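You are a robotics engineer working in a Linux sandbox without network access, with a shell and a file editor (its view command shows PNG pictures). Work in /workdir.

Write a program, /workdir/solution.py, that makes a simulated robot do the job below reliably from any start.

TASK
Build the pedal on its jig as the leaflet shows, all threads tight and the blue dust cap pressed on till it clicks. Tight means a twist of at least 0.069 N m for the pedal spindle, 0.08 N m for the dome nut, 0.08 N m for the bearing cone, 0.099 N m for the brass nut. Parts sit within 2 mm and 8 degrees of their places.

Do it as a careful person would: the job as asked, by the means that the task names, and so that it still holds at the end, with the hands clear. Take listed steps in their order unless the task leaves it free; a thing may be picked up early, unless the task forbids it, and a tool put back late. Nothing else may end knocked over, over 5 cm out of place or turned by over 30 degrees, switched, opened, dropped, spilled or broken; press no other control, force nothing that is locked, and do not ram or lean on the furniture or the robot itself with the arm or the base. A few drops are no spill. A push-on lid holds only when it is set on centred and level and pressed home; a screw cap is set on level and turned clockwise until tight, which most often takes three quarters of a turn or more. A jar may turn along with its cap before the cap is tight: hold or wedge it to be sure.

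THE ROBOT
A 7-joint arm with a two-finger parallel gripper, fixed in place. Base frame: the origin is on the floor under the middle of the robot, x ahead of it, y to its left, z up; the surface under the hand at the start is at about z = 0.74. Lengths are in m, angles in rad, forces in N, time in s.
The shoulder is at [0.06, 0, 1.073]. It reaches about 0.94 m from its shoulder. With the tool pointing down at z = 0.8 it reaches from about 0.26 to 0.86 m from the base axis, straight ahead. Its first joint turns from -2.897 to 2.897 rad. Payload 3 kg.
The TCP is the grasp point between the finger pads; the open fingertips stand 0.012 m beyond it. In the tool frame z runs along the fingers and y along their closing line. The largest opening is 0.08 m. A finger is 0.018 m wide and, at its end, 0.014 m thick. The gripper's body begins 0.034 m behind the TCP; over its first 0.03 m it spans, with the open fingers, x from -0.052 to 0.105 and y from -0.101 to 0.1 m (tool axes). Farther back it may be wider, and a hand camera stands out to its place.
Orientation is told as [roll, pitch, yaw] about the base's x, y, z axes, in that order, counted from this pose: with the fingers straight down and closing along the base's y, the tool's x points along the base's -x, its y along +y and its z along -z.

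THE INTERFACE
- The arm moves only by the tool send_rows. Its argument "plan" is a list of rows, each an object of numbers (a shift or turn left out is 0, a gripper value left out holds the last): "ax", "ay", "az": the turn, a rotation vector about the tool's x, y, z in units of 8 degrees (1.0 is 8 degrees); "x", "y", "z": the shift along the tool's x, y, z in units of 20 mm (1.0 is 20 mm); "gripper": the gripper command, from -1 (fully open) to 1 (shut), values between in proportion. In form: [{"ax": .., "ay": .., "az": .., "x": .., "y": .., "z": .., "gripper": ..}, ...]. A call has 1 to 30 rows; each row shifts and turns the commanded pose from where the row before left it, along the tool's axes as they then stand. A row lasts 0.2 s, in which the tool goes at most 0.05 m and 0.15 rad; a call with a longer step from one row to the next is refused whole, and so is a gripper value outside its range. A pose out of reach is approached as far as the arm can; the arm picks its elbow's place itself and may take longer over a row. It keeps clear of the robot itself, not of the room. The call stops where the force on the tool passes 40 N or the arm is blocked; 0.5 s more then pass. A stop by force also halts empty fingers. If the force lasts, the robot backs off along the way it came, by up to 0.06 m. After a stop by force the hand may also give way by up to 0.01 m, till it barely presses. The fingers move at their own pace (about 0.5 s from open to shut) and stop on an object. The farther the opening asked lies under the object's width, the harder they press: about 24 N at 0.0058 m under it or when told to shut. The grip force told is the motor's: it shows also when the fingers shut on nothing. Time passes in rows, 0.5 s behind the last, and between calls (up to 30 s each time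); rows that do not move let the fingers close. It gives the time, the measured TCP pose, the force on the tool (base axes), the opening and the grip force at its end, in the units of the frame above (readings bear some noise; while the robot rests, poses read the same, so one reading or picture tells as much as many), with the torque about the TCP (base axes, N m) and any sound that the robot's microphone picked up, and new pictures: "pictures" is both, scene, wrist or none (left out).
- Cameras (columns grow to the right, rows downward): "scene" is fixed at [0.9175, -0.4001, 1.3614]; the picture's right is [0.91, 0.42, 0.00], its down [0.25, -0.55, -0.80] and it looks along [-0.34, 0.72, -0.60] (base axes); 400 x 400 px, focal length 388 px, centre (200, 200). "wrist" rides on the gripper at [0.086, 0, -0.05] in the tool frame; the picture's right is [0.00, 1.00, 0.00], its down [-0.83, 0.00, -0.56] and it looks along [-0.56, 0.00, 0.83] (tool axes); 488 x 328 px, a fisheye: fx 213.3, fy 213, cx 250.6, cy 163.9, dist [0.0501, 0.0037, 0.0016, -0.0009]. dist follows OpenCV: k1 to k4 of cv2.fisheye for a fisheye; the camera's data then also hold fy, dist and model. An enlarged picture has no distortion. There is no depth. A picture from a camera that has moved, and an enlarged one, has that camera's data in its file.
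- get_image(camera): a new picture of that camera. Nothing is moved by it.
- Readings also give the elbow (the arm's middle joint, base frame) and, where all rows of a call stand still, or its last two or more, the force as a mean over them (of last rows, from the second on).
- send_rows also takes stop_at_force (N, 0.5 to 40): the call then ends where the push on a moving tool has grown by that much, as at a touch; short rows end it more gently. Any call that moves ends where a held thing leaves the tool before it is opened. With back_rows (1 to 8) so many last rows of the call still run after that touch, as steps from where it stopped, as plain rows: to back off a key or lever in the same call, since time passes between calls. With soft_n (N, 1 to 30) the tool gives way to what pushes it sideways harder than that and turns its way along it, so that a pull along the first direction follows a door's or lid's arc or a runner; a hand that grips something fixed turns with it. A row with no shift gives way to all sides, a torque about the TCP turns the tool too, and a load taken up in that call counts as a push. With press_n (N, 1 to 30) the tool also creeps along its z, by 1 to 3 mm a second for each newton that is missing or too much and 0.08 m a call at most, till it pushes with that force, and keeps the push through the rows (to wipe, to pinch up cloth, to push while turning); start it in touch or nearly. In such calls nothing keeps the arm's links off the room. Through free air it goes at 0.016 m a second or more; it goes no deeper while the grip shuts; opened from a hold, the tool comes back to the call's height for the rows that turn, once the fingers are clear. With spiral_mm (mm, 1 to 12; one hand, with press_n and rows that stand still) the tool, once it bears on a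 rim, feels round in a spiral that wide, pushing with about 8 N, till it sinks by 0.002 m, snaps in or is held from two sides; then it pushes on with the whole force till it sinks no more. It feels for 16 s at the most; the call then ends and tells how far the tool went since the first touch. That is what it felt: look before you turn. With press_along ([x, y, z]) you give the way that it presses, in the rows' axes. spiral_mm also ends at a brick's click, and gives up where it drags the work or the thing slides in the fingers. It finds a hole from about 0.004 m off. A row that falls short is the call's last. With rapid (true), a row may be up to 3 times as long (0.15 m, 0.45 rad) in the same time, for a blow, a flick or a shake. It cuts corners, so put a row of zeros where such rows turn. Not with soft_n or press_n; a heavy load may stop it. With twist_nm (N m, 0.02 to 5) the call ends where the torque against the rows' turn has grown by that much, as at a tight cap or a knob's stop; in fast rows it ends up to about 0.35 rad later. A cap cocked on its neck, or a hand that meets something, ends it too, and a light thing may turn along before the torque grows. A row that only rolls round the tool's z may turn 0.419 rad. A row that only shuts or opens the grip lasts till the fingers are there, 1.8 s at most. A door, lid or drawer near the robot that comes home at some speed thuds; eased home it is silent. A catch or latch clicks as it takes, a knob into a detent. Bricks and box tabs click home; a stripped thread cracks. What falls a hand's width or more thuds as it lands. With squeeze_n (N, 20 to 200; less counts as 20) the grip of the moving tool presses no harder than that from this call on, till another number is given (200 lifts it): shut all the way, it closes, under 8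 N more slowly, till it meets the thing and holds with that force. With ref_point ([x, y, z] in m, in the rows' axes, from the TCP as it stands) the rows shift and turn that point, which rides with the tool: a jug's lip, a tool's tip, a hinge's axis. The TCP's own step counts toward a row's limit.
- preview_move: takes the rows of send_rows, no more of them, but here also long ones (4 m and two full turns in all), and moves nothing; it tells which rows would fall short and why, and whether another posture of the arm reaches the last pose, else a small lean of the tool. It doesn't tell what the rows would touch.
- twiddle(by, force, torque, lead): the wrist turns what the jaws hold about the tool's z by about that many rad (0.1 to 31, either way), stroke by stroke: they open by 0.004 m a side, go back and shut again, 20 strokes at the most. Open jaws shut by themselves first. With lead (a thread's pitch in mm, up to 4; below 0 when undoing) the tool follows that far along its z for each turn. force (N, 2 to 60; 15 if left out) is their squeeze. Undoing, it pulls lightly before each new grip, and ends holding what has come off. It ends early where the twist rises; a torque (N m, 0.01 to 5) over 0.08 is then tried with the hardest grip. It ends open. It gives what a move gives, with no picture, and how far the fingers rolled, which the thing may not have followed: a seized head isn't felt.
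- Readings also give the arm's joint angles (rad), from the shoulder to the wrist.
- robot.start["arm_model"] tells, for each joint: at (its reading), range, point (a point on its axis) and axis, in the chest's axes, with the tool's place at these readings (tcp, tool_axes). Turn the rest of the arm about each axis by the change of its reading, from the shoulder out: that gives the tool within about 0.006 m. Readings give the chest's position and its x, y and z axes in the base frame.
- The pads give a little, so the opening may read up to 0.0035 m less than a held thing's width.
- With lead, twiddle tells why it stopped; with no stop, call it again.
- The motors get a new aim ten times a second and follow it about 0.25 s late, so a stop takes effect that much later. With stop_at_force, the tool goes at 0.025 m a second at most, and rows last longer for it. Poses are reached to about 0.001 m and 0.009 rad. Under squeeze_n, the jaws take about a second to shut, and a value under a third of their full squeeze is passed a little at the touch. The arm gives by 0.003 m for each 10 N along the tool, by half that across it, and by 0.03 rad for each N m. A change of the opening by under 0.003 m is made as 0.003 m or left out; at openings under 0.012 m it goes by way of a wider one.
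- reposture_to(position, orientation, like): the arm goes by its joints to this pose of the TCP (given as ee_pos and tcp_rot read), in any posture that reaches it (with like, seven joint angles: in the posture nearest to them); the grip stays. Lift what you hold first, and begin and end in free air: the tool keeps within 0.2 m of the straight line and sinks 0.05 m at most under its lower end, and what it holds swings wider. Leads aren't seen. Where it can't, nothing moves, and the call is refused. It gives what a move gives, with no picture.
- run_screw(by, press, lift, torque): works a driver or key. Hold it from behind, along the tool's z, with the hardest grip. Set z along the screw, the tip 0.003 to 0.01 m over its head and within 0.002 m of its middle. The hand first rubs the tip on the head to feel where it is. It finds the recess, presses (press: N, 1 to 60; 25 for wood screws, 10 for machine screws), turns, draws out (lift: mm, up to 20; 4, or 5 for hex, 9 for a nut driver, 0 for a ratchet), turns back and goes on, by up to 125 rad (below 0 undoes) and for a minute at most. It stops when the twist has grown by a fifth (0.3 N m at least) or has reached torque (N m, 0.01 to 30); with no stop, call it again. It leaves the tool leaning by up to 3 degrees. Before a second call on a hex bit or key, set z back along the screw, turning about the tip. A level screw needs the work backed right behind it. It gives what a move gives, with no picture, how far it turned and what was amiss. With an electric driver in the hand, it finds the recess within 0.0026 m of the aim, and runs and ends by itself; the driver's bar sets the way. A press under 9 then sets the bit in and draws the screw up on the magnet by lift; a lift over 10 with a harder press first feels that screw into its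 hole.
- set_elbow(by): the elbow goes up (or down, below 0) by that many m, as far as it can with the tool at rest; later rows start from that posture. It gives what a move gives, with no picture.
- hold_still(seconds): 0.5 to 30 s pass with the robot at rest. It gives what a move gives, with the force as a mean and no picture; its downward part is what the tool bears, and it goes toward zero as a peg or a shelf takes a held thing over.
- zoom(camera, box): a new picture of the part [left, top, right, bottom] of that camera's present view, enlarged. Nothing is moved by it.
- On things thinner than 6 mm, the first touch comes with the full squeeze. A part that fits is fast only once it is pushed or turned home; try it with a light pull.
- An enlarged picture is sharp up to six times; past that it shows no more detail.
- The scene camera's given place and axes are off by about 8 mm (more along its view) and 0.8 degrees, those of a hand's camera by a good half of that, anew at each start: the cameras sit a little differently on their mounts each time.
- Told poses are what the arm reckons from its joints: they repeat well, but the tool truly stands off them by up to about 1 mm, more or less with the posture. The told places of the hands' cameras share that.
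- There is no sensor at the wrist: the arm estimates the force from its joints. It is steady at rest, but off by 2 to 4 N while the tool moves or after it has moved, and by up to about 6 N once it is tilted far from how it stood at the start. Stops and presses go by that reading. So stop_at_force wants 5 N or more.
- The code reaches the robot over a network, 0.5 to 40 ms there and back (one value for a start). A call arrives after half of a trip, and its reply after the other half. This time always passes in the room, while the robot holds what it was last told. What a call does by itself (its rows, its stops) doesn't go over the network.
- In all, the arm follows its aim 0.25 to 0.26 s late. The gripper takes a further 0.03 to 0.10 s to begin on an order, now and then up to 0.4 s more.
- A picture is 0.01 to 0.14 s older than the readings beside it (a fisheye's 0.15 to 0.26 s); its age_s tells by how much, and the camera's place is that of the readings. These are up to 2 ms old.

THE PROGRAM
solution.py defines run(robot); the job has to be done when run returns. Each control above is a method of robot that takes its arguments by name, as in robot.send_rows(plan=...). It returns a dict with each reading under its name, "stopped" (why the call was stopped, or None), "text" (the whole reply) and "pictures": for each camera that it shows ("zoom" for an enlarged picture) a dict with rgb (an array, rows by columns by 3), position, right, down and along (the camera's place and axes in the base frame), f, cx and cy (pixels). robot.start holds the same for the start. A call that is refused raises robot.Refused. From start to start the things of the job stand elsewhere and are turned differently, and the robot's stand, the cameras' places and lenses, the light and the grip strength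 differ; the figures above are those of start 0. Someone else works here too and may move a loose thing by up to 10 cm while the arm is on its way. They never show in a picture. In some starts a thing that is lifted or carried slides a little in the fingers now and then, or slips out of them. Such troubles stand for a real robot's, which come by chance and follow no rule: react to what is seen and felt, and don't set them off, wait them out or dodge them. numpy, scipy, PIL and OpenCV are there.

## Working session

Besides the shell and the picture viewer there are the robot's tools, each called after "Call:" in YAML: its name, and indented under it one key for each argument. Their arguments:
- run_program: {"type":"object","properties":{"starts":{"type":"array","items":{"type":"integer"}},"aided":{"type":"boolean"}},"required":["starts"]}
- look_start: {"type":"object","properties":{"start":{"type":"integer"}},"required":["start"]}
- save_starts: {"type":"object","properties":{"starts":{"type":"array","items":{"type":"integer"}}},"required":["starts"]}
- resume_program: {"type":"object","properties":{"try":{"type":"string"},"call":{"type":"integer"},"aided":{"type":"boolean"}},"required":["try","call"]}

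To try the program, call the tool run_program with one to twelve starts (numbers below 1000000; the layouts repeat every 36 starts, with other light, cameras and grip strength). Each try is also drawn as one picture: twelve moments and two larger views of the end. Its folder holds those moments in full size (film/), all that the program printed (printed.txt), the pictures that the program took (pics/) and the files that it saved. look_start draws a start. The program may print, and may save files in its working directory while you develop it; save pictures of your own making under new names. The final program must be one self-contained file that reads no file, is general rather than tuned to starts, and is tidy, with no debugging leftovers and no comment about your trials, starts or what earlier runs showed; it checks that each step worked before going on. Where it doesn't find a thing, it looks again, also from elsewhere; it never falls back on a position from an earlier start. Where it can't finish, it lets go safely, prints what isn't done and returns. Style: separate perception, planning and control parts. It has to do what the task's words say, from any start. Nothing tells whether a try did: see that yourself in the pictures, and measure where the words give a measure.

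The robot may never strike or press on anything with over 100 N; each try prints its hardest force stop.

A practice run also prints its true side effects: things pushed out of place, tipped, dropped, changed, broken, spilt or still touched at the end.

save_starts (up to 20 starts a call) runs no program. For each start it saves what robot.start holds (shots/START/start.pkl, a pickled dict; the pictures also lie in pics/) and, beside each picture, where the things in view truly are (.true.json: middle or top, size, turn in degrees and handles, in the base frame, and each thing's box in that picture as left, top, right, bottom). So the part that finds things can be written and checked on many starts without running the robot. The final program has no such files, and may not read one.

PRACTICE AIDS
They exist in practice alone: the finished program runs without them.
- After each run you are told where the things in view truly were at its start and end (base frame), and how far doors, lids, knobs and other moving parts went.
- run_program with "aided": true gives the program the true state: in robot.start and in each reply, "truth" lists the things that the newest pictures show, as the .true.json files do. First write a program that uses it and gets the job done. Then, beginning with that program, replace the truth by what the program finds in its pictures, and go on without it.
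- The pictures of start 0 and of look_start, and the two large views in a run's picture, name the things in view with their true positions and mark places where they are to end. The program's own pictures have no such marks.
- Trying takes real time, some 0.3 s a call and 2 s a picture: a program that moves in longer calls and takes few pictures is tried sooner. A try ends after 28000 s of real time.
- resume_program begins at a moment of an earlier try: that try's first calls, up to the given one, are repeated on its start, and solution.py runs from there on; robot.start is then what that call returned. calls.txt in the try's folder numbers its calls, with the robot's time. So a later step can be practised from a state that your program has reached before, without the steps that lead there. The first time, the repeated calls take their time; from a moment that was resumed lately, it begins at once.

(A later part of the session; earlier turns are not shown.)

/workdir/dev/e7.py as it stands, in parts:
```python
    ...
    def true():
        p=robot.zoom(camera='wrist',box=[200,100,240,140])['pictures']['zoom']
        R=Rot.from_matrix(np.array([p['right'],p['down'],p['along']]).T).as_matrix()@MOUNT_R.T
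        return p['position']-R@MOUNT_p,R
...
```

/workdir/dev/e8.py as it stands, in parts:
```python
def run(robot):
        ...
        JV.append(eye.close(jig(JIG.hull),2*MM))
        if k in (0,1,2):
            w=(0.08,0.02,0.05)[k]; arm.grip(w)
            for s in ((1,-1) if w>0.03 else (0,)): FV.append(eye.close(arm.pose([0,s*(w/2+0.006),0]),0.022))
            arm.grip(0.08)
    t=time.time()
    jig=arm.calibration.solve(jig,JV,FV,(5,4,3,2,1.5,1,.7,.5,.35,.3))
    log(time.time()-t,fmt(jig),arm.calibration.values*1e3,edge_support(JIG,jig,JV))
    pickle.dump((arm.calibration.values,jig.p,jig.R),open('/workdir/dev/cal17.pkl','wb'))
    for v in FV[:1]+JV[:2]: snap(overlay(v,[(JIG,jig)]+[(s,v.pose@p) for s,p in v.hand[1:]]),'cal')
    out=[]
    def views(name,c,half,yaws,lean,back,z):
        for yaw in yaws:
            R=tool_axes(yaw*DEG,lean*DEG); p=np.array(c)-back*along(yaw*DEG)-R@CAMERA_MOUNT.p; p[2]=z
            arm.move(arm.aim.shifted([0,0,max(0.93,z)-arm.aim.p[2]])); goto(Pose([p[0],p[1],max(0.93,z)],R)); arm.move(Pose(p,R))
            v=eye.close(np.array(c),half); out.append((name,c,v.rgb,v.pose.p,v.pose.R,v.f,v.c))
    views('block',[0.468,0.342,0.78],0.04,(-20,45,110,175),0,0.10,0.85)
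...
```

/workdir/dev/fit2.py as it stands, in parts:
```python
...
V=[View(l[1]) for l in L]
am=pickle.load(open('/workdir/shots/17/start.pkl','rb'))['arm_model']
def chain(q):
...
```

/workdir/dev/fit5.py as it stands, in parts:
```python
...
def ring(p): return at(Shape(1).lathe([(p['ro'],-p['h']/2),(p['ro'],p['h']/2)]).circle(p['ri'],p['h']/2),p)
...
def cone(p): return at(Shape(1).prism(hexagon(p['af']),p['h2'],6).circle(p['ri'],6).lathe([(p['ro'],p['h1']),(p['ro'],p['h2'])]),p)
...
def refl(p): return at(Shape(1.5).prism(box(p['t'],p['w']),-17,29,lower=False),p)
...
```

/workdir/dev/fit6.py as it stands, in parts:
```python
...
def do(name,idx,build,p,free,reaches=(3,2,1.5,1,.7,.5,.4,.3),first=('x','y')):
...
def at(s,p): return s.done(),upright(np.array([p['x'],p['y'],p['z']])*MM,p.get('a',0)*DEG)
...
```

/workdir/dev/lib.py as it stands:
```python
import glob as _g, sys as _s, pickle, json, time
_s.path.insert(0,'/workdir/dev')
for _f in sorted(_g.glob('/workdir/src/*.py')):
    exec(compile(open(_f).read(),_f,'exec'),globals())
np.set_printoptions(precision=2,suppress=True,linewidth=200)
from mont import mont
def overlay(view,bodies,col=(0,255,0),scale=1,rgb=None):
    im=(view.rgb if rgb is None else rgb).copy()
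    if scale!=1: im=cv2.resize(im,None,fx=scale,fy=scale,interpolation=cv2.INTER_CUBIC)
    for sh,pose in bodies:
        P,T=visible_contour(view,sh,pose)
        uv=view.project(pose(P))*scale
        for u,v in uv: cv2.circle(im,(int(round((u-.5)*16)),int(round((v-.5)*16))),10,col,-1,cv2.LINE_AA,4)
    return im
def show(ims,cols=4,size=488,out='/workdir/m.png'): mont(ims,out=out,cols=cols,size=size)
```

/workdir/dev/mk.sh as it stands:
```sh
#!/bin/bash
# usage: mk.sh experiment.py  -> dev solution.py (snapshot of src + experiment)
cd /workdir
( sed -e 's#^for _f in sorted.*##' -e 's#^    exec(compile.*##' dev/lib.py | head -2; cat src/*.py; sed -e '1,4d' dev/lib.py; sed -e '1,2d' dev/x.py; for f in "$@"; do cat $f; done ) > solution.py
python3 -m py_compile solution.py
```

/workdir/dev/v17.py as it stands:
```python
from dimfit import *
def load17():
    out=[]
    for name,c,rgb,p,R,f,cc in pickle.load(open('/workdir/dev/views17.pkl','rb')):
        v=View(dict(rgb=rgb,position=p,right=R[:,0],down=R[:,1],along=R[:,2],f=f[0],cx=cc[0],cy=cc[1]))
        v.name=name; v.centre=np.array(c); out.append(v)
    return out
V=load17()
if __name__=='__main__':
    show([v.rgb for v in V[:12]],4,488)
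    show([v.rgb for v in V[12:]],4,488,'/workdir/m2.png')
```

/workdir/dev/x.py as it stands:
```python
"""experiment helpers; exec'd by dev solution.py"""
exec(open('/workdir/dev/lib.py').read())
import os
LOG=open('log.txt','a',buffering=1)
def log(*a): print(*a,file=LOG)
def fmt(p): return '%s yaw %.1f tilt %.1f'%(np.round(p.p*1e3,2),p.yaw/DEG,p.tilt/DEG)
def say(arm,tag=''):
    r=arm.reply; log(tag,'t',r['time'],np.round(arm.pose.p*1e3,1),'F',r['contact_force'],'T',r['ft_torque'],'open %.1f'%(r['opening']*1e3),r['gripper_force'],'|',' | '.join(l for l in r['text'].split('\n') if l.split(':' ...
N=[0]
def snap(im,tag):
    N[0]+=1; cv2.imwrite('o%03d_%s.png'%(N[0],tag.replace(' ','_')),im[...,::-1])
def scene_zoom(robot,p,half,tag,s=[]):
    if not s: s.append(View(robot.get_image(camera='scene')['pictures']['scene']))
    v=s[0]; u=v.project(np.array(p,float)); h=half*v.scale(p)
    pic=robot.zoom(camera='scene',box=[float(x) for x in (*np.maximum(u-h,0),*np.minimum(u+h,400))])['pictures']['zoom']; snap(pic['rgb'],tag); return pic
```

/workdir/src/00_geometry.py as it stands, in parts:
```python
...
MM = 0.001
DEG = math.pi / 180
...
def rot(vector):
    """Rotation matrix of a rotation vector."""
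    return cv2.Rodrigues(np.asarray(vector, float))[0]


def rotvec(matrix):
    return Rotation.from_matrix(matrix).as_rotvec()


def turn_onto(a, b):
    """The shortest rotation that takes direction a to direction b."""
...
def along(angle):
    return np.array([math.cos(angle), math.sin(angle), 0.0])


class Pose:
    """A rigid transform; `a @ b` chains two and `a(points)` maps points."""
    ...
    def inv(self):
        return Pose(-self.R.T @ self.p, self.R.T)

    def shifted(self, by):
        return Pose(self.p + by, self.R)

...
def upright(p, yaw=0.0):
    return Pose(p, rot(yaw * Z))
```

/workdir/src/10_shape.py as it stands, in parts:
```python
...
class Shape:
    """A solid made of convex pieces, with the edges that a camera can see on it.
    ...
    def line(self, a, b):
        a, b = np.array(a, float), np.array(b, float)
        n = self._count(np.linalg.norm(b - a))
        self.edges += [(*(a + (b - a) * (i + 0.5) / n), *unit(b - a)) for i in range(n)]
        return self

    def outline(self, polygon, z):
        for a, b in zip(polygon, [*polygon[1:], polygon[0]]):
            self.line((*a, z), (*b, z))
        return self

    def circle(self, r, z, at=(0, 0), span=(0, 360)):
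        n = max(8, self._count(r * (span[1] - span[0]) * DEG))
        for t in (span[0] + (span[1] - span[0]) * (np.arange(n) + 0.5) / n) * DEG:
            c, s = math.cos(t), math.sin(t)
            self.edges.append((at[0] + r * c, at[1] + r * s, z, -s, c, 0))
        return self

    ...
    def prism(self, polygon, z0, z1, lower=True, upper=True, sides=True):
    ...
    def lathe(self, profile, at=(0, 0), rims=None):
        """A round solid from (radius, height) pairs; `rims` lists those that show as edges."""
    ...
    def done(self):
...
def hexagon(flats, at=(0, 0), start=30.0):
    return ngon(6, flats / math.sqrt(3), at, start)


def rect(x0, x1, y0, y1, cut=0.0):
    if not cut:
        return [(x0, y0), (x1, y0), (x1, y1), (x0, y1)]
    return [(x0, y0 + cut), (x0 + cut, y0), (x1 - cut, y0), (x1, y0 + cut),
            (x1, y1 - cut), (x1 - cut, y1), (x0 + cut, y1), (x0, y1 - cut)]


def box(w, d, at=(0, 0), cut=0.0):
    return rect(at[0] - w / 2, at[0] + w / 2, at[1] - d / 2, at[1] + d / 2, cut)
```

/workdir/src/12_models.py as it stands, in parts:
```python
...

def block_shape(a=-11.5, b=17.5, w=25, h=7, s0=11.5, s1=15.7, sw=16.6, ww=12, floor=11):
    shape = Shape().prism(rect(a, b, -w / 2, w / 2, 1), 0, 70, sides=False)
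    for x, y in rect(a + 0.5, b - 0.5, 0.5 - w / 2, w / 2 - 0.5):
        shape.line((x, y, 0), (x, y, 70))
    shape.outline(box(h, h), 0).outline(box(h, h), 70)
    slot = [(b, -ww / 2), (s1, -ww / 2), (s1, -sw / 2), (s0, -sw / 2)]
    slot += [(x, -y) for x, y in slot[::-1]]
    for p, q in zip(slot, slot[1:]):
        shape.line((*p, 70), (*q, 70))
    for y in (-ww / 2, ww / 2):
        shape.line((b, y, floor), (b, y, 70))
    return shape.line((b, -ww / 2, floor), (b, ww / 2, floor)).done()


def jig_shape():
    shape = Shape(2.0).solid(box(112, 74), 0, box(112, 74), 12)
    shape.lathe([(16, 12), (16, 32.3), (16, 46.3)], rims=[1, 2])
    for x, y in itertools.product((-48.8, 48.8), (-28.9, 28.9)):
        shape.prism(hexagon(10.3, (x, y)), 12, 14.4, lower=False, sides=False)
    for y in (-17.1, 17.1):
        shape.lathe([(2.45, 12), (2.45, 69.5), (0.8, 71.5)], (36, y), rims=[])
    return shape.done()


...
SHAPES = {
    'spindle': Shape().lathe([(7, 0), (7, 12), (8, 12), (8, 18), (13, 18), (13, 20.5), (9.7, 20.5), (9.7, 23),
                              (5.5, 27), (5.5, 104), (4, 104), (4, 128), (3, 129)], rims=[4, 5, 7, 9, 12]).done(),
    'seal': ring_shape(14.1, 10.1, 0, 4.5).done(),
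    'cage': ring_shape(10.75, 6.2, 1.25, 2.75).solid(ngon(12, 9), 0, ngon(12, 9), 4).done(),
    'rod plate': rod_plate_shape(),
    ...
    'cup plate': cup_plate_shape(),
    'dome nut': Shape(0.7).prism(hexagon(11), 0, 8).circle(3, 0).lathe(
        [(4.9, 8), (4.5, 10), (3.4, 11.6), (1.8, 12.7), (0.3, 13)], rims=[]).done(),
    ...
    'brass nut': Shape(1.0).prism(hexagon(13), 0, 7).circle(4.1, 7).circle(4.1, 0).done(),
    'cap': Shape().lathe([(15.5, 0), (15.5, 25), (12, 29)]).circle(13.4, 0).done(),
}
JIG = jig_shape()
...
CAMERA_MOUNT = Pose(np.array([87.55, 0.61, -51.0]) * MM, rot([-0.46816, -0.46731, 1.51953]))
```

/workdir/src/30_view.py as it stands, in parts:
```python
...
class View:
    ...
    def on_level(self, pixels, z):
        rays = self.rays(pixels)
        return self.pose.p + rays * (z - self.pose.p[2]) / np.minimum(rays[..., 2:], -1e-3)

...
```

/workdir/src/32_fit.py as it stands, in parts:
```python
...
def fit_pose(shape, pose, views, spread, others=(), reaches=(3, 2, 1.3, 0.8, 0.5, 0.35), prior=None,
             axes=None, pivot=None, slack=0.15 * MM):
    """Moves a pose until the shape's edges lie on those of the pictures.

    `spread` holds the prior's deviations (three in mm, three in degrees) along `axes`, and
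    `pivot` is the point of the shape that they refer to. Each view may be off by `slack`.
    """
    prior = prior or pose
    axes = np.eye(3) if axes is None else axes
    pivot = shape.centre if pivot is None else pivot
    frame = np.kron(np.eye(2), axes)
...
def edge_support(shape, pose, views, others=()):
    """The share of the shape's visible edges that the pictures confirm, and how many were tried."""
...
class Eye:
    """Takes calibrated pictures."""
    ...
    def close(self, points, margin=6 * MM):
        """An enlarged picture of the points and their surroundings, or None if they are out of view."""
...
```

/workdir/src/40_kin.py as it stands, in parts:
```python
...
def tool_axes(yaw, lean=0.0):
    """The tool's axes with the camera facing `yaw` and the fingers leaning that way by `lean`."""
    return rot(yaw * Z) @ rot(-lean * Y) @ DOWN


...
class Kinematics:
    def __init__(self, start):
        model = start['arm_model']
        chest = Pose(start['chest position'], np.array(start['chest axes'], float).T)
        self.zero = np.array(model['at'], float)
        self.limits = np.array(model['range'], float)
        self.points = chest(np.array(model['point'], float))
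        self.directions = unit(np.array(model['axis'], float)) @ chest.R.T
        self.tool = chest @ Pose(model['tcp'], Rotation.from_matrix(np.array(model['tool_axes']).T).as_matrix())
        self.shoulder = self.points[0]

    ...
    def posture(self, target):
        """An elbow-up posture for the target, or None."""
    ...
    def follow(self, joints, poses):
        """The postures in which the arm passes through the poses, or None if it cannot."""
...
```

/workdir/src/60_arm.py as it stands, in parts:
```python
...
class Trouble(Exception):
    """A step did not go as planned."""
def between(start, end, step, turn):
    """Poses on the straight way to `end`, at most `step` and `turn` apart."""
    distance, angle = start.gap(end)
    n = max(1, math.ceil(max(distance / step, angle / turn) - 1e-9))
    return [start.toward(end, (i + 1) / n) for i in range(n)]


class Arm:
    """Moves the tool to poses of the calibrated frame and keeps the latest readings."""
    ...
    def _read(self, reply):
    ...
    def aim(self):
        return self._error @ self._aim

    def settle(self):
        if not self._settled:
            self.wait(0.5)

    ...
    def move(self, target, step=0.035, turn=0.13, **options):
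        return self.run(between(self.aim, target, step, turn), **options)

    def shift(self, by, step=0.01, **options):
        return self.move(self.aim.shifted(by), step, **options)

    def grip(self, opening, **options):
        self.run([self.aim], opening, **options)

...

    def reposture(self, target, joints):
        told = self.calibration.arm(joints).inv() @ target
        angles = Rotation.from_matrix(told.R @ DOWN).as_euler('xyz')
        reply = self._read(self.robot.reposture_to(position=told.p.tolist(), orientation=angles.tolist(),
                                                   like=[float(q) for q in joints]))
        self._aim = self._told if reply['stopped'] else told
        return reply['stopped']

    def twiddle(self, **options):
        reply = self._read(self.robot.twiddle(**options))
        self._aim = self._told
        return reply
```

View /workdir/m.png

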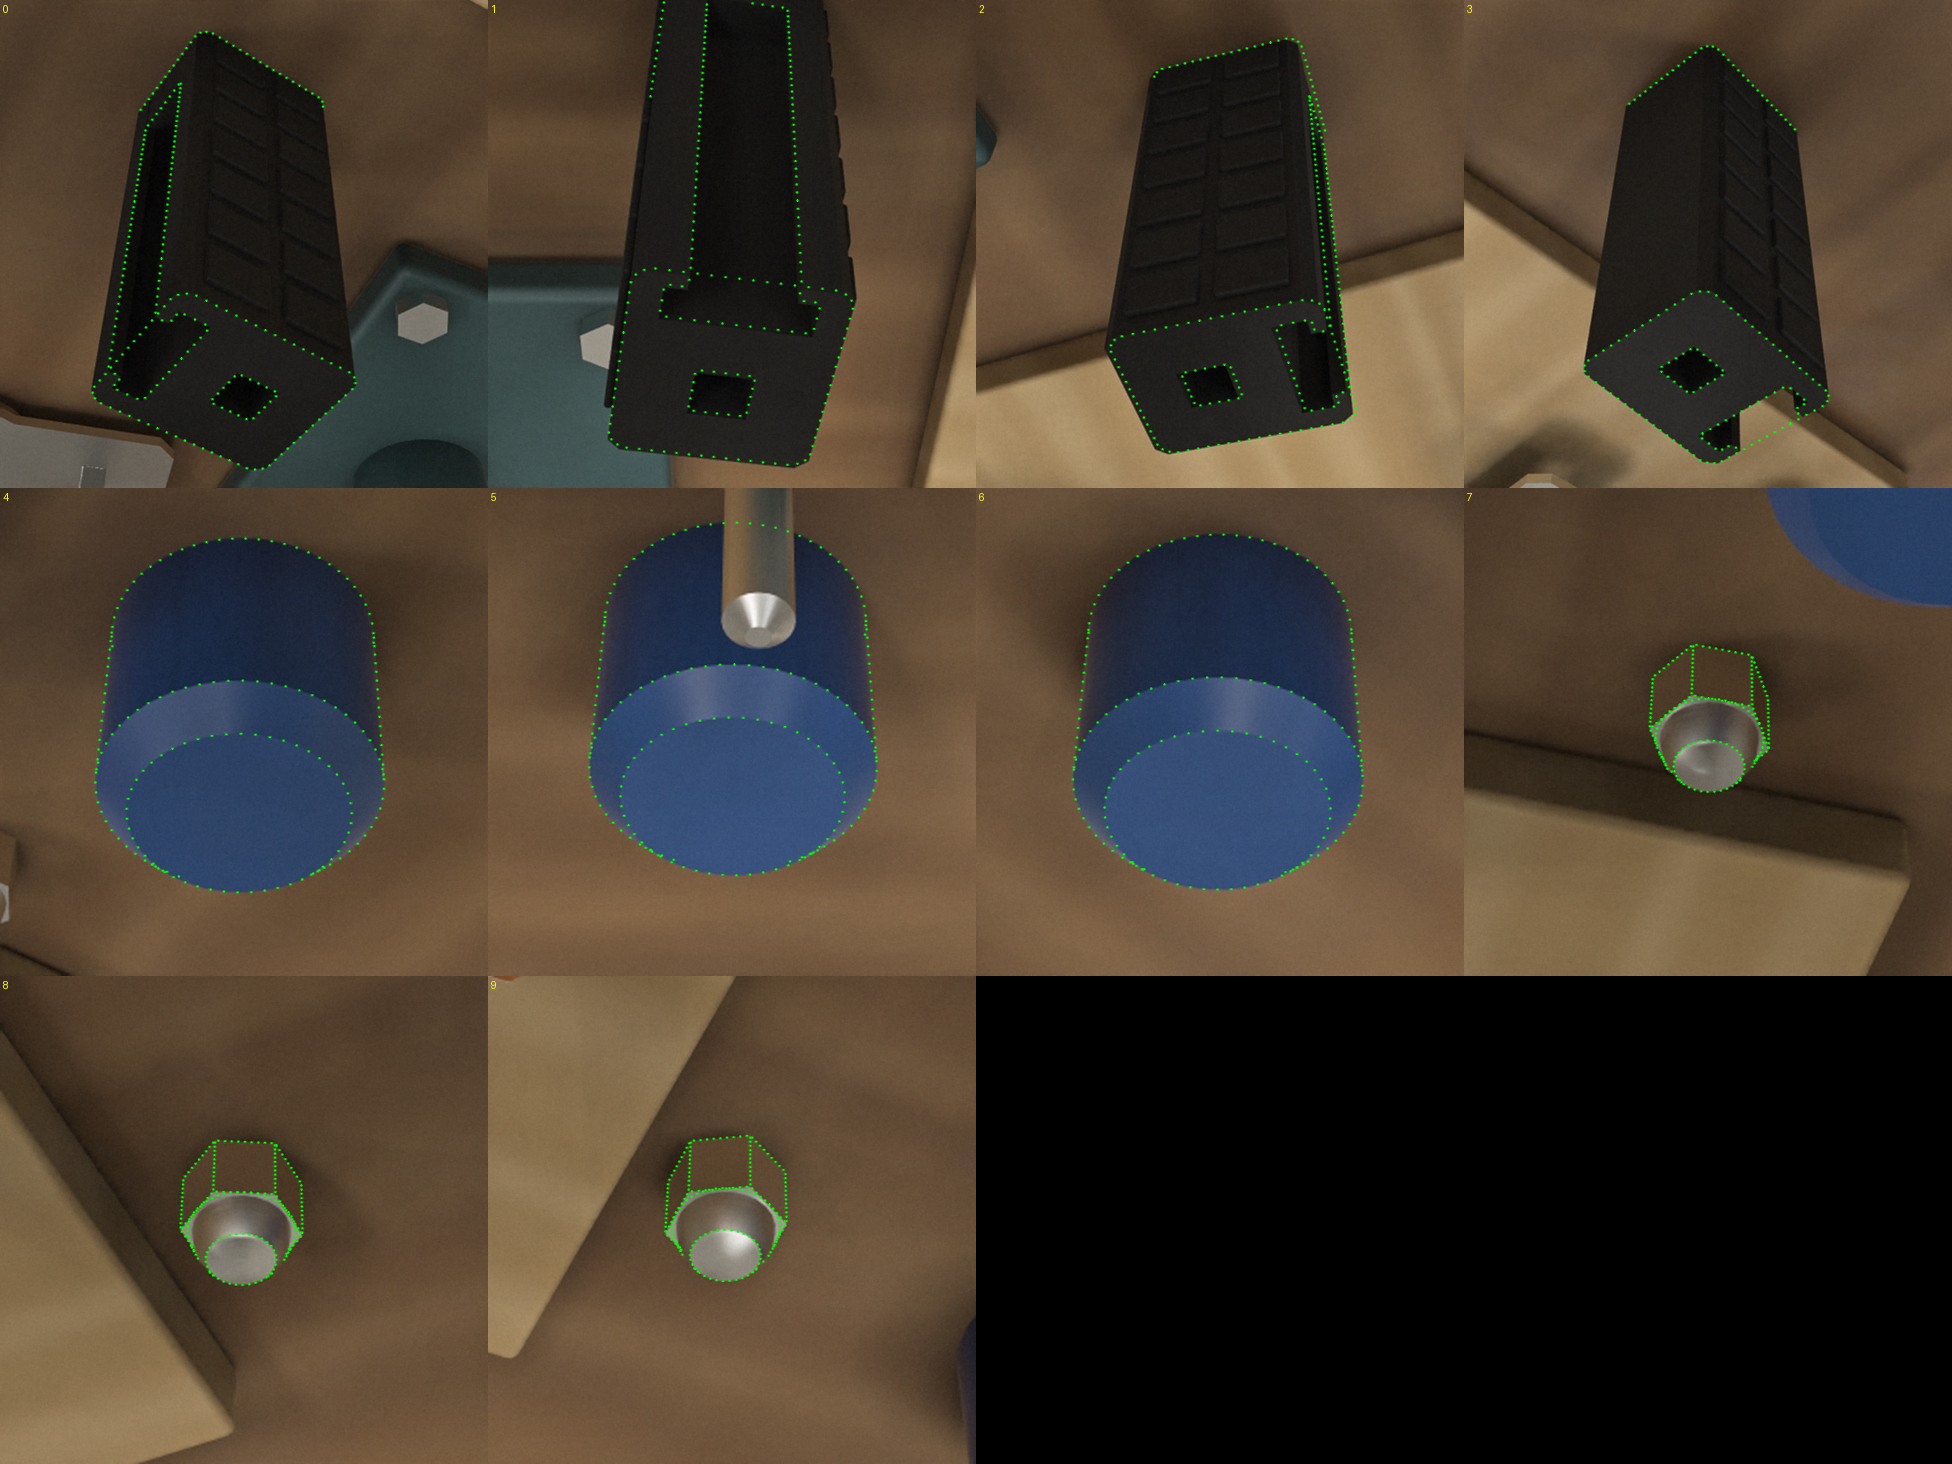

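```bash
cd /workdir/dev; python3 - <<'E'
import json,glob
for f in glob.glob('/workdir/shots/17/pics/*.true.json'):
    d=json.load(open(f))
    print(f, type(d))
    for t in (d if isinstance(d,list) else d.get('things',d)):
        print({k:v for k,v in t.items() if k!='box'})
    break
E
cat > fit7.py <<'E'
from fit6 import *
ims=[]
def sp(p):
    g=lambda k:p[k]
    s=Shape().lathe([(g('rf'),g('f0')),(g('rf'),g('f1'))],rims=(0,1)).lathe([(g('rc'),g('f1')),(g('rc'),g('c1')),(g('rc')-1,g('c1')+1)],rims=(0,1,2))
    s.lathe([(g('rs'),g('c1')+1),(g('rs'),g('s1')),(g('r'),g('s1')+0.8),(g('r'),g('t0')),(g('rt'),g('t0')+1.5),(g('rt'),g('t1')),(g('re'),g('t2'))],rims=(0,1,2,3,6))
    return at(s,p)
ims+=do('spindle',range(10,14),sp,dict(x=414,y=530,z=752,rf=13,f0=19,f1=21,rc=9.7,c1=26,rs=6.1,s1=32,r=5.5,t0=104,rt=3.9,t1=127.5,re=3,t2=129),'rf f0 f1 rc c1 rs s1 r t0 rt t1 re t2')
show(ims,2,900)
E
python3 fit7.py
```

```text
/workdir/shots/17/pics/000_wrist.true.json <class 'dict'>
{'name': 'red seal ring', 'centre': [0.272, 0.425, 0.766], 'size': [0.028, 0.028, 0.005], 'yaw': -49.0, 'tilt': 0, 'foot_top_z': [0.764, 0.769]}
{'name': 'ball cage', 'centre': [0.312, 0.38, 0.764], 'size': [0.022, 0.021, 0.004], 'yaw': -49.0, 'tilt': 0, 'foot_top_z': [0.762, 0.766]}
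{'name': 'ball cage', 'centre': [0.352, 0.335, 0.764], 'size': [0.022, 0.021, 0.004], 'yaw': -49.0, 'tilt': 0, 'foot_top_z': [0.762, 0.766]}
{'name': 'rod plate', 'centre': [0.535, 0.25, 0.783], 'size': [0.095, 0.034, 0.086], 'yaw': 57.0, 'tilt': 0, 'foot_top_z': [0.74, 0.826]}
{'name': 'pedal barrel', 'centre': [0.471, 0.467, 0.785], 'size': [0.017, 0.016, 0.07], 'yaw': -49.0, 'tilt': 0, 'foot_top_z': [0.75, 0.82]}
{'name': 'rubber block', 'centre': [0.468, 0.342, 0.775], 'size': [0.029, 0.026, 0.07], 'yaw': -144.0, 'tilt': 0, 'foot_top_z': [0.74, 0.81]}
{'name': 'amber reflector', 'centre': [0.67, 0.257, 0.779], 'size': [0.004, 0.016, 0.058], 'yaw': -45.0, 'tilt': 0, 'foot_top_z': [0.75, 0.808]}
{'name': 'rubber block', 'centre': [0.622, 0.046, 0.775], 'size': [0.029, 0.026, 0.07], 'yaw': -105.0, 'tilt': 0, 'foot_top_z': [0.74, 0.81]}
{'name': 'amber reflector', 'centre': [0.711, 0.216, 0.779], 'size': [0.004, 0.016, 0.058], 'yaw': -45.0, 'tilt': 0, 'foot_top_z': [0.75, 0.808]}
{'name': 'cup plate', 'centre': [0.351, 0.415, 0.767], 'size': [0.095, 0.034, 0.006], 'yaw': -49.0, 'tilt': 0, 'foot_top_z': [0.764, 0.77]}
{'name': 'cone washer', 'centre': [0.668, 0.173, 0.763], 'size': [0.018, 0.017, 0.002], 'yaw': -45.0, 'tilt': 0, 'foot_top_z': [0.762, 0.764]}
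{'name': 'pedal spindle', 'centre': [0.414, 0.53, 0.816], 'size': [0.026, 0.025, 0.129], 'yaw': -49.0, 'tilt': 0, 'foot_top_z': [0.752, 0.881]}
{'name': 'dome nut', 'centre': [0.817, 0.24, 0.756], 'size': [0.011, 0.013, 0.013], 'yaw': -150.0, 'tilt': 0, 'foot_top_z': [0.75, 0.763]}
{'name': 'dome nut', 'centre': [0.689, 0.337, 0.746], 'size': [0.011, 0.013, 0.013], 'yaw': -163.0, 'tilt': 0, 'foot_top_z': [0.74, 0.753]}
{'name': 'bearing cone', 'centre': [0.627, 0.214, 0.766], 'size': [0.02, 0.019, 0.012], 'yaw': -45.0, 'tilt': 0, 'foot_top_z': [0.76, 0.772]}
{'name': 'brass nut', 'centre': [0.709, 0.132, 0.763], 'size': [0.013, 0.015, 0.007], 'yaw': -45.0, 'tilt': 0, 'foot_top_z': [0.76, 0.767]}
spindle x=414.51 y=530.35 rf=12.87 f0=19.74 f1=21.06 rc=9.89 c1=25.18 rs=5.97 s1=30.29 r=5.38 t0=104.94 rt=3.80 t1=126.91 re=3.05 t2=128.62
```

View /workdir/m.png

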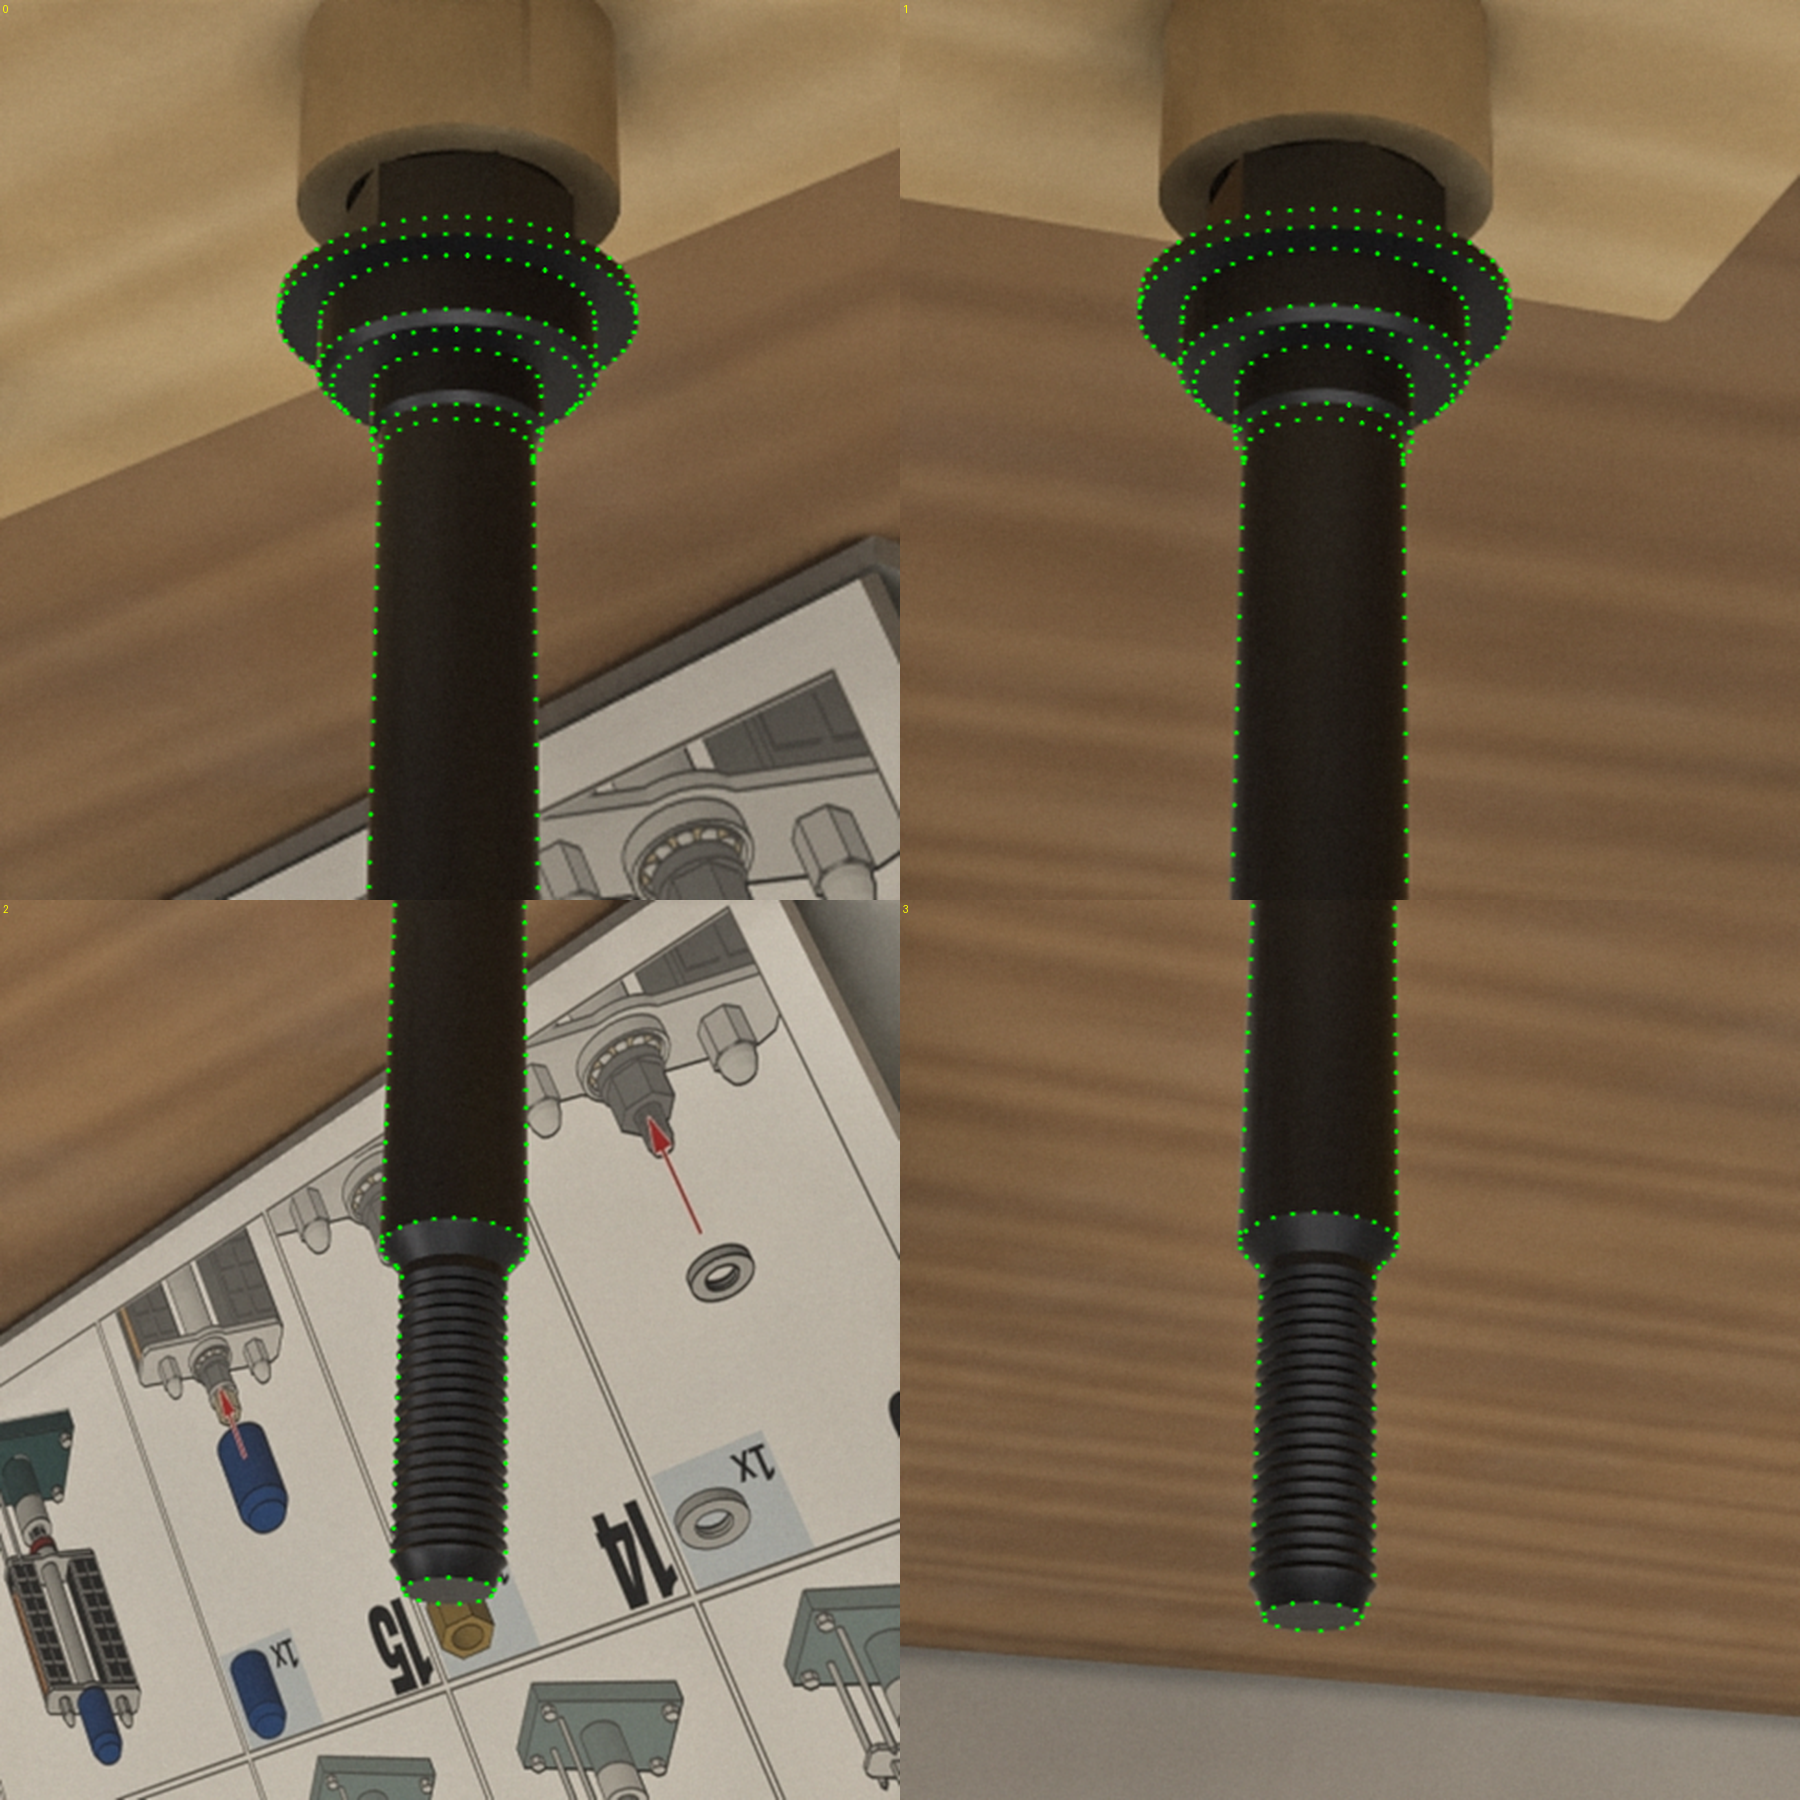

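```bash
cd /workdir/dev; cat > fit8.py <<'E'
from fit6 import *
ims=[]
def loc(P,o,a): return np.round(upright(np.array(o)*MM,a*DEG).inv()(P)*1e3,1)
# corners from pixel picks (view 14 = m2 tile 2, 16 = tile 4 ...)
print('steel')
for vi,uvs in ((14,[(102,35),(465,277),(8,338)]),(16,[(422,61),(22,245),(469,368)]),(15,[(474,17),(89,465),(371,480)])):
    print(vi,[loc(V[vi].on_level(np.array(u,float),0.75),(383,442,740),-49) for u in uvs])
print('pegs',[loc(V[15].on_level(np.array(u,float),z),(383,442,740),-49) for u,z in (((241,331),.765),((108,57),.766),((259,69),.766),((408,82),.769),((250,208),.767))])
print('rubber')
for vi,uvs in ((17,[(111,52),(32,354),(333,474)]),(18,[(41,35),(465,36)]),(19,[(327,67),(453,334),(26,320),(190,485)])):
    print(vi,[loc(V[vi].on_level(np.array(u,float),0.75),(668,173,740),-45) for u in uvs])
for nm,o in (('dome peg1',((17,(118,197)),(18,(324,105)),(19,(388,289)))),('dome peg2',((17,(88,295)),(18,(181,104)),(19,(341,202)))),('cap',((17,(237,401)),(18,(142,350)),(19,(161,275)))),('blockpeg1',((17,(409,308)),(18,(335,457)),(19,(189,442)))),('blockpeg2',((17,(331,417)),(18,(186,456)),(19,(109,357))))):
    print(nm,loc(tri([(V[i],np.array(u,float)) for i,u in o]),(668,173,740),-45))
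print('leaflet')
J=upright([0.57638,0.34973,0.74],-45*DEG)
for o in (((20,(378,0)),(21,(424,23)),(22,(383,159))),((20,(132,192)),(21,(61,78)),(22,(57,47))),((20,(184,376)),(21,(76,322)),),((21,(451,310)),(22,(352,357)))):
    print(np.round(J.inv()(tri([(V[i],np.array(u,float)) for i,u in o]))*1e3,1))
E
python3 fit8.py; python3 - <<'E'
import json,glob,numpy as np
# board layouts & leaflet relative to jig over the starts
for n in range(20):
    T={}
    for f in glob.glob(f'/workdir/shots/{n}/pics/*.true.json'):
        d=json.load(open(f))
        for t in d.get('things',d): T[(t['name'],tuple(t.get('centre',t.get('top',()))))]=t
    if n==0: print([ (t['name'],t.get('centre'),t.get('size'),t.get('yaw')) for t in T.values()][16:]); print(set(k[0] for k in T))
    j=[t for t in T.values() if 'jig' in t['name']]
    if not j: print(n,'no jig'); continue
    j=j[0]; a=np.radians(j['yaw']); R=np.array([[np.cos(a),np.sin(a)],[-np.sin(a),np.cos(a)]])
    s=''
    for t in T.values():
        if any(k in t['name'] for k in ('board','leaflet','shirt','washer','cup plate')):
            s+=' | %s %s y%d'%(t['name'][:8],np.round(R@(np.array(t['centre'][:2])-j['centre'][:2])*1e3).astype(int),(t['yaw']-j['yaw']+180)%360-180)
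    print(n,j['centre'][:2],j['yaw'],s)
E
```

```text
steel
14 [array([ -86.3, -117.2,   10. ]), array([-88.4, 114.9,  10. ]), array([  87. , -115.9,   10. ])]
16 [array([  87.4, -116.6,   10. ]), array([ 85.3, 116.4,  10. ]), array([ -85.4, -117.2,   10. ])]
15 [array([ -85.2, -118.1,   10. ]), array([ 85.2, 116.7,  10. ]), array([-88.7, 114.5,  10. ])]
pegs [array([-0.7, 16.9, 25. ]), array([ 59.8, -93.4,  26. ]), array([  0.1, -94.1,  26. ]), array([-59.4, -94.5,  29. ]), array([ -0.5, -42. ,  27. ])]
rubber
17 [array([-86.7, -77. ,  10. ]), array([ 86.3, -76.8,  10. ]), array([ 85.9, 156.3,  10. ])]
18 [array([ 87.2, -77.2,  10. ]), array([-86.4, -77.2,  10. ])]
19 [array([ 86.7, -76.6,  10. ]), array([-86.2, -76.7,  10. ]), array([ 87.1, 155.9,  10. ]), array([-87.1, 156.6,  10. ])]
dome peg1 [-29.6 -53.   18.7]
dome peg2 [ 30.1 -53.   16.2]
cap [58.2 60.2 14.1]
blockpeg1 [-47.7 123.8  21.1]
blockpeg2 [ 38.  122.8  21.6]
leaflet
[-193.   123.3    6.3]
[220.8 195.2   4. ]
[200.5 347.6 262.6]
[-204.2  248.3  260.3]
[]
{'red seal ring', 'pedal spindle', 'bearing cone', 'dome nut', 'ball cage', 'cup plate', 'blue dust cap', 'rubber block', 'brass nut', 'cone washer', 'pedal barrel', 'rod plate', 'amber reflector'}
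0 no jig
1 no jig
2 no jig
3 no jig
4 no jig
5 no jig
6 no jig
7 no jig
8 no jig
9 no jig
10 no jig
11 no jig
12 no jig
13 no jig
14 no jig
15 no jig
16 no jig
17 no jig
18 no jig
19 no jig
```

```bash
cd /workdir
python3 - <<'E'
import re
s=open('/workdir/src/12_models.py').read()
a=s.index('def block_shape'); b=s.index('def jig_shape')
s=s[:a]+'''def block_shape():
    """The origin lies in the square hole, the slot is on the +x side and open at the top."""
    half = [(-11, -10.5), (-9.5, -12), (16.2, -12), (17.7, -10.5)]
    slot = [(17.7, -6), (15.7, -6), (15.7, -8.4), (11, -8.4)]
    mirrored = [(x, -y) for x, y in (half + slot)[::-1]]
    shape = Shape().prism(half + mirrored[4:], 0, 69.8, upper=False, sides=False)
    shape.outline(half + slot + mirrored, 69.8).outline(box(6.8, 6.8), 0).outline(box(6.8, 6.8), 69.8)
    for x, y in rect(-10.3, 17, -11.8, 11.8):
        shape.line((x, y, 0), (x, y, 69.8))
    for y in (-6, 6):
        shape.line((17.7, y, 11.2), (17.7, y, 69.8))
    return shape.line((17.7, -6, 11.2), (17.7, 6, 11.2)).done()


'''+s[b:]
a=s.index("    'spindle': Shape()"); b=s.index("    'seal':")
s=s[:a]+'''    'spindle': Shape().lathe([(7, 0), (7, 12), (7.5, 12), (7.5, 19.7), (12.9, 19.7), (12.9, 21.2), (9.9, 21.2),
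                              (9.9, 25.4), (8.9, 26.4), (6, 26.4), (6, 29.8), (5.4, 30.6), (5.4, 105.1),
                              (3.85, 106.7), (3.85, 127.3), (3.05, 128.9)], rims=[4, 5, 7, 8, 12, 15]).done(),
'''+s[b:]
a=s.index("    'dome nut': Shape"); b=s.index("    'cone':")
s=s[:a]+'''    'dome nut': Shape(0.7).prism(hexagon(11), 0, 8.1).circle(3.05, 0).lathe(
        [(5.3, 8.1), (4.7, 10.5), (3.6, 12.3)], rims=[2]).done(),
'''+s[b:]
s=s.replace("Shape().lathe([(15.5, 0), (15.5, 25), (12, 29)])","Shape().lathe([(15.5, 0), (15.5, 24.1), (12, 28.1)])")
open('/workdir/src/12_models.py','w').write(s)
E
cat > dev/p.py <<'E'
# physics-test helpers (start 17)
class Rig:
    def __init__(s,robot):
        s.robot=robot
        if 'arm_model' not in robot.start:
            st=pickle.load(open('/workdir/shots/17/start.pkl','rb')); robot.start['arm_model']=st['arm_model']; robot.start['pictures']=st['pictures']
        s.arm=Arm(robot); s.eye=Eye(robot,s.arm); s.kin=s.arm.kinematics
        val,p,R=pickle.load(open('/workdir/dev/cal17.pkl','rb')); s.arm.calibration.values=val; s.jig=Pose(p,R); s.arm._read(s.arm.reply)
    def goto(s,T,safe=0.96):
        arm=s.arm
        if arm.aim.p[2]<safe-1e-3: s.ok(arm.move(arm.aim.shifted([0,0,safe-arm.aim.p[2]]),0.03))
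        U=Pose([T.p[0],T.p[1],max(safe,T.p[2])],T.R); q=s.kin.posture(U)
        path=between(arm.aim,U,0.04,0.13); Q=s.kin.follow(arm.joints,path)
        if Q is None or np.abs(Q[-1]-q).max()>0.5: log('reposture',arm.joints,q); s.ok(arm.reposture(U,q))
        s.ok(arm.move(U)); s.ok(arm.move(T,0.03))
    def ok(s,st):
        if st: say(s.arm,'STOP'); raise Trouble(st)
    def view(s,c,half,yaw,z,back=0.09,lean=0,safe=0.96):
        R=tool_axes(yaw*DEG,lean*DEG); p=np.array(c)-back*along(yaw*DEG)-R@CAMERA_MOUNT.p; p[2]=z
        s.goto(Pose(p,R),safe); return s.eye.close(np.array(c),half)
    def locate(s,name,pose,yaw,spread=(3,3,1,.3,.3,8),dz=0.03,tag=True):
        sh=SHAPES[name]; top=pose(sh.hull)[:,2].max(); vs=[]
        for k,y in enumerate((yaw+70,yaw)):
            s.goto(Pose([pose.p[0],pose.p[1],top+dz],tool_axes(y*DEG)),0.96 if k==0 else top+dz); vs.append(s.eye.close(pose(sh.hull),4*MM))
        pose=fit_pose(sh,pose,vs,spread); log(name,'at',fmt(pose),edge_support(sh,pose,vs))
        if tag: snap(np.hstack([overlay(v,[(sh,pose)]) for v in vs]),name)
        return pose
    def inhand(s,name,hold,spread=(2,.3,.3,3,3,3),tag=''):
        sh=SHAPES[name]; s.arm.settle(); v=s.eye.close((s.arm.pose@hold)(sh.hull),4*MM); T=v.tool
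        p=fit_pose(sh,T@hold,[v],spread,axes=T.R,pivot=hold.inv().p,reaches=(2,1.3,.8,.5,.35,.3))
        h=T.inv()@p; log(name,'in hand',tag,np.round(h.p*1e3,2),np.round(rotvec(h.R@hold.R.T)/DEG,2),'was',np.round(hold.p*1e3,2),edge_support(sh,p,[v]))
        snap(overlay(v,[(sh,p)]),name+'_hand'); return h
    def pic(s,c,half,tag,bodies=()):
        v=s.eye.close(np.array(c),half); snap(overlay(v,bodies),tag); return v
    def scene(s,tag,dz=0.10,half=0.09): scene_zoom(s.robot,s.jig.p+[0,0,dz],half,tag)
E
cat > dev/t1.py <<'E'
def run(robot):
    r=Rig(robot); arm=r.arm; jig=r.jig; sh=SHAPES['spindle']
    sp=r.locate('spindle',upright([0.414,0.53,0.752]),45,(3,3,1,1,1,.1),dz=0.02)
    G=Pose(sp([0,0,0.099]),tool_axes(45*DEG))
    arm.grip(0.03); r.ok(arm.move(G,0.01)); arm.settle(); say(arm,'pre')
    v=r.pic(G.p,0.03,'pre',[(sh,sp)])
    arm.grip(0.0,squeeze_n=200); say(arm,'closed')
    hold=v.tool.inv()@sp; hold.p[1]=0
    hold=r.inhand('spindle',hold)
    r.ok(arm.shift([0,0,0.03],0.005)); say(arm,'lifted')
    hold=r.inhand('spindle',hold)
    target=Pose(jig([0,0,0.0463+0.006]),rot(0*Z)@(arm.pose@hold).R); target=Pose(target.p,turn_onto(target.R[:,2],Z)@target.R)
    r.goto(target@hold.inv(),1.02); hold=r.inhand('spindle',hold); say(arm,'over')
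    r.pic(jig([0,0,0.05]),0.025,'over',[(sh,arm.pose@hold),(JIG,jig)])
    log(fmt(jig.inv()@arm.pose@hold))
    arm.shift([0,0,-0.022],0.003,stop_at_force=6); say(arm,'down'); arm.settle()
    r.pic(jig([0,0,0.05]),0.025,'down',[(sh,arm.pose@hold),(JIG,jig)]); log(fmt(jig.inv()@arm.pose@hold))
    for i in range(4):
        arm.twiddle(by=20,lead=1.25,torque=0.07); say(arm,'tw'); log(fmt(jig.inv()@arm.pose@hold))
        r.pic(jig([0,0,0.05]),0.025,'tw',[(sh,arm.pose@hold),(JIG,jig)])
E
dev/mk.sh dev/p.py dev/t1.py
```

```text
(no output)
```

Call:
run_program:
  starts: [17]

```text
start 17: the program ran to its end; ended at 202 s after 39 calls; force stops 0; side effects: none; picture: runs/011_start17/film.png
truly, at the start (base frame, m): red seal ring middle [0.272, 0.425, 0.766], turned -49.0 degrees; ball cage middle [0.312, 0.38, 0.764], turned -49.0 degrees; ball cage middle [0.352, 0.335, 0.764], turned -49.0 degrees; rod plate middle [0.535, 0.25, 0.783], turned 57.0 degrees; pedal barrel middle [0.471, 0.467, 0.785], turned -49.0 degrees; rubber block middle [0.468, 0.342, 0.775], turned -144.0 degrees; amber reflector middle [0.67, 0.257, 0.779], turned -45.0 degrees; rubber block middle [0.622, 0.046, 0.775], turned -105.0 degrees; amber reflector middle [0.711, 0.216, 0.779], turned -45.0 degrees; cup plate middle [0.351, 0.415, 0.767], turned -49.0 degrees; cone washer middle [0.668, 0.173, 0.763], turned -45.0 degrees; pedal spindle middle [0.414, 0.53, 0.816], turned -49.0 degrees; dome nut middle [0.817, 0.24, 0.756], turned -150.0 degrees; dome nut middle [0.689, 0.337, 0.746], turned -163.0 degrees; bearing cone middle [0.627, 0.214, 0.766], turned -45.0 degrees; brass nut middle [0.709, 0.132, 0.763], turned -45.0 degrees
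truly, at the end (base frame, m): red seal ring middle [0.272, 0.425, 0.766], turned -49.0 degrees; ball cage middle [0.312, 0.38, 0.764], turned -49.0 degrees; ball cage middle [0.352, 0.335, 0.764], turned -49.0 degrees; rod plate middle [0.535, 0.25, 0.783], turned 57.0 degrees; pedal barrel middle [0.471, 0.467, 0.785], turned -49.0 degrees; rubber block middle [0.468, 0.342, 0.775], turned -144.0 degrees; amber reflector middle [0.67, 0.257, 0.779], turned -45.0 degrees; rubber block middle [0.622, 0.046, 0.775], turned -105.0 degrees; amber reflector middle [0.711, 0.216, 0.779], turned -45.0 degrees; cup plate middle [0.351, 0.415, 0.767], turned -49.0 degrees; cone washer middle [0.668, 0.173, 0.763], turned -45.0 degrees; pedal spindle middle [0.576, 0.35, 0.839], turned -35.0 degrees; dome nut middle [0.817, 0.24, 0.756], turned -150.0 degrees; dome nut middle [0.689, 0.337, 0.746], turned -163.0 degrees; bearing cone middle [0.627, 0.214, 0.766], turned -45.0 degrees; brass nut middle [0.709, 0.132, 0.763], turned -45.0 degrees
```

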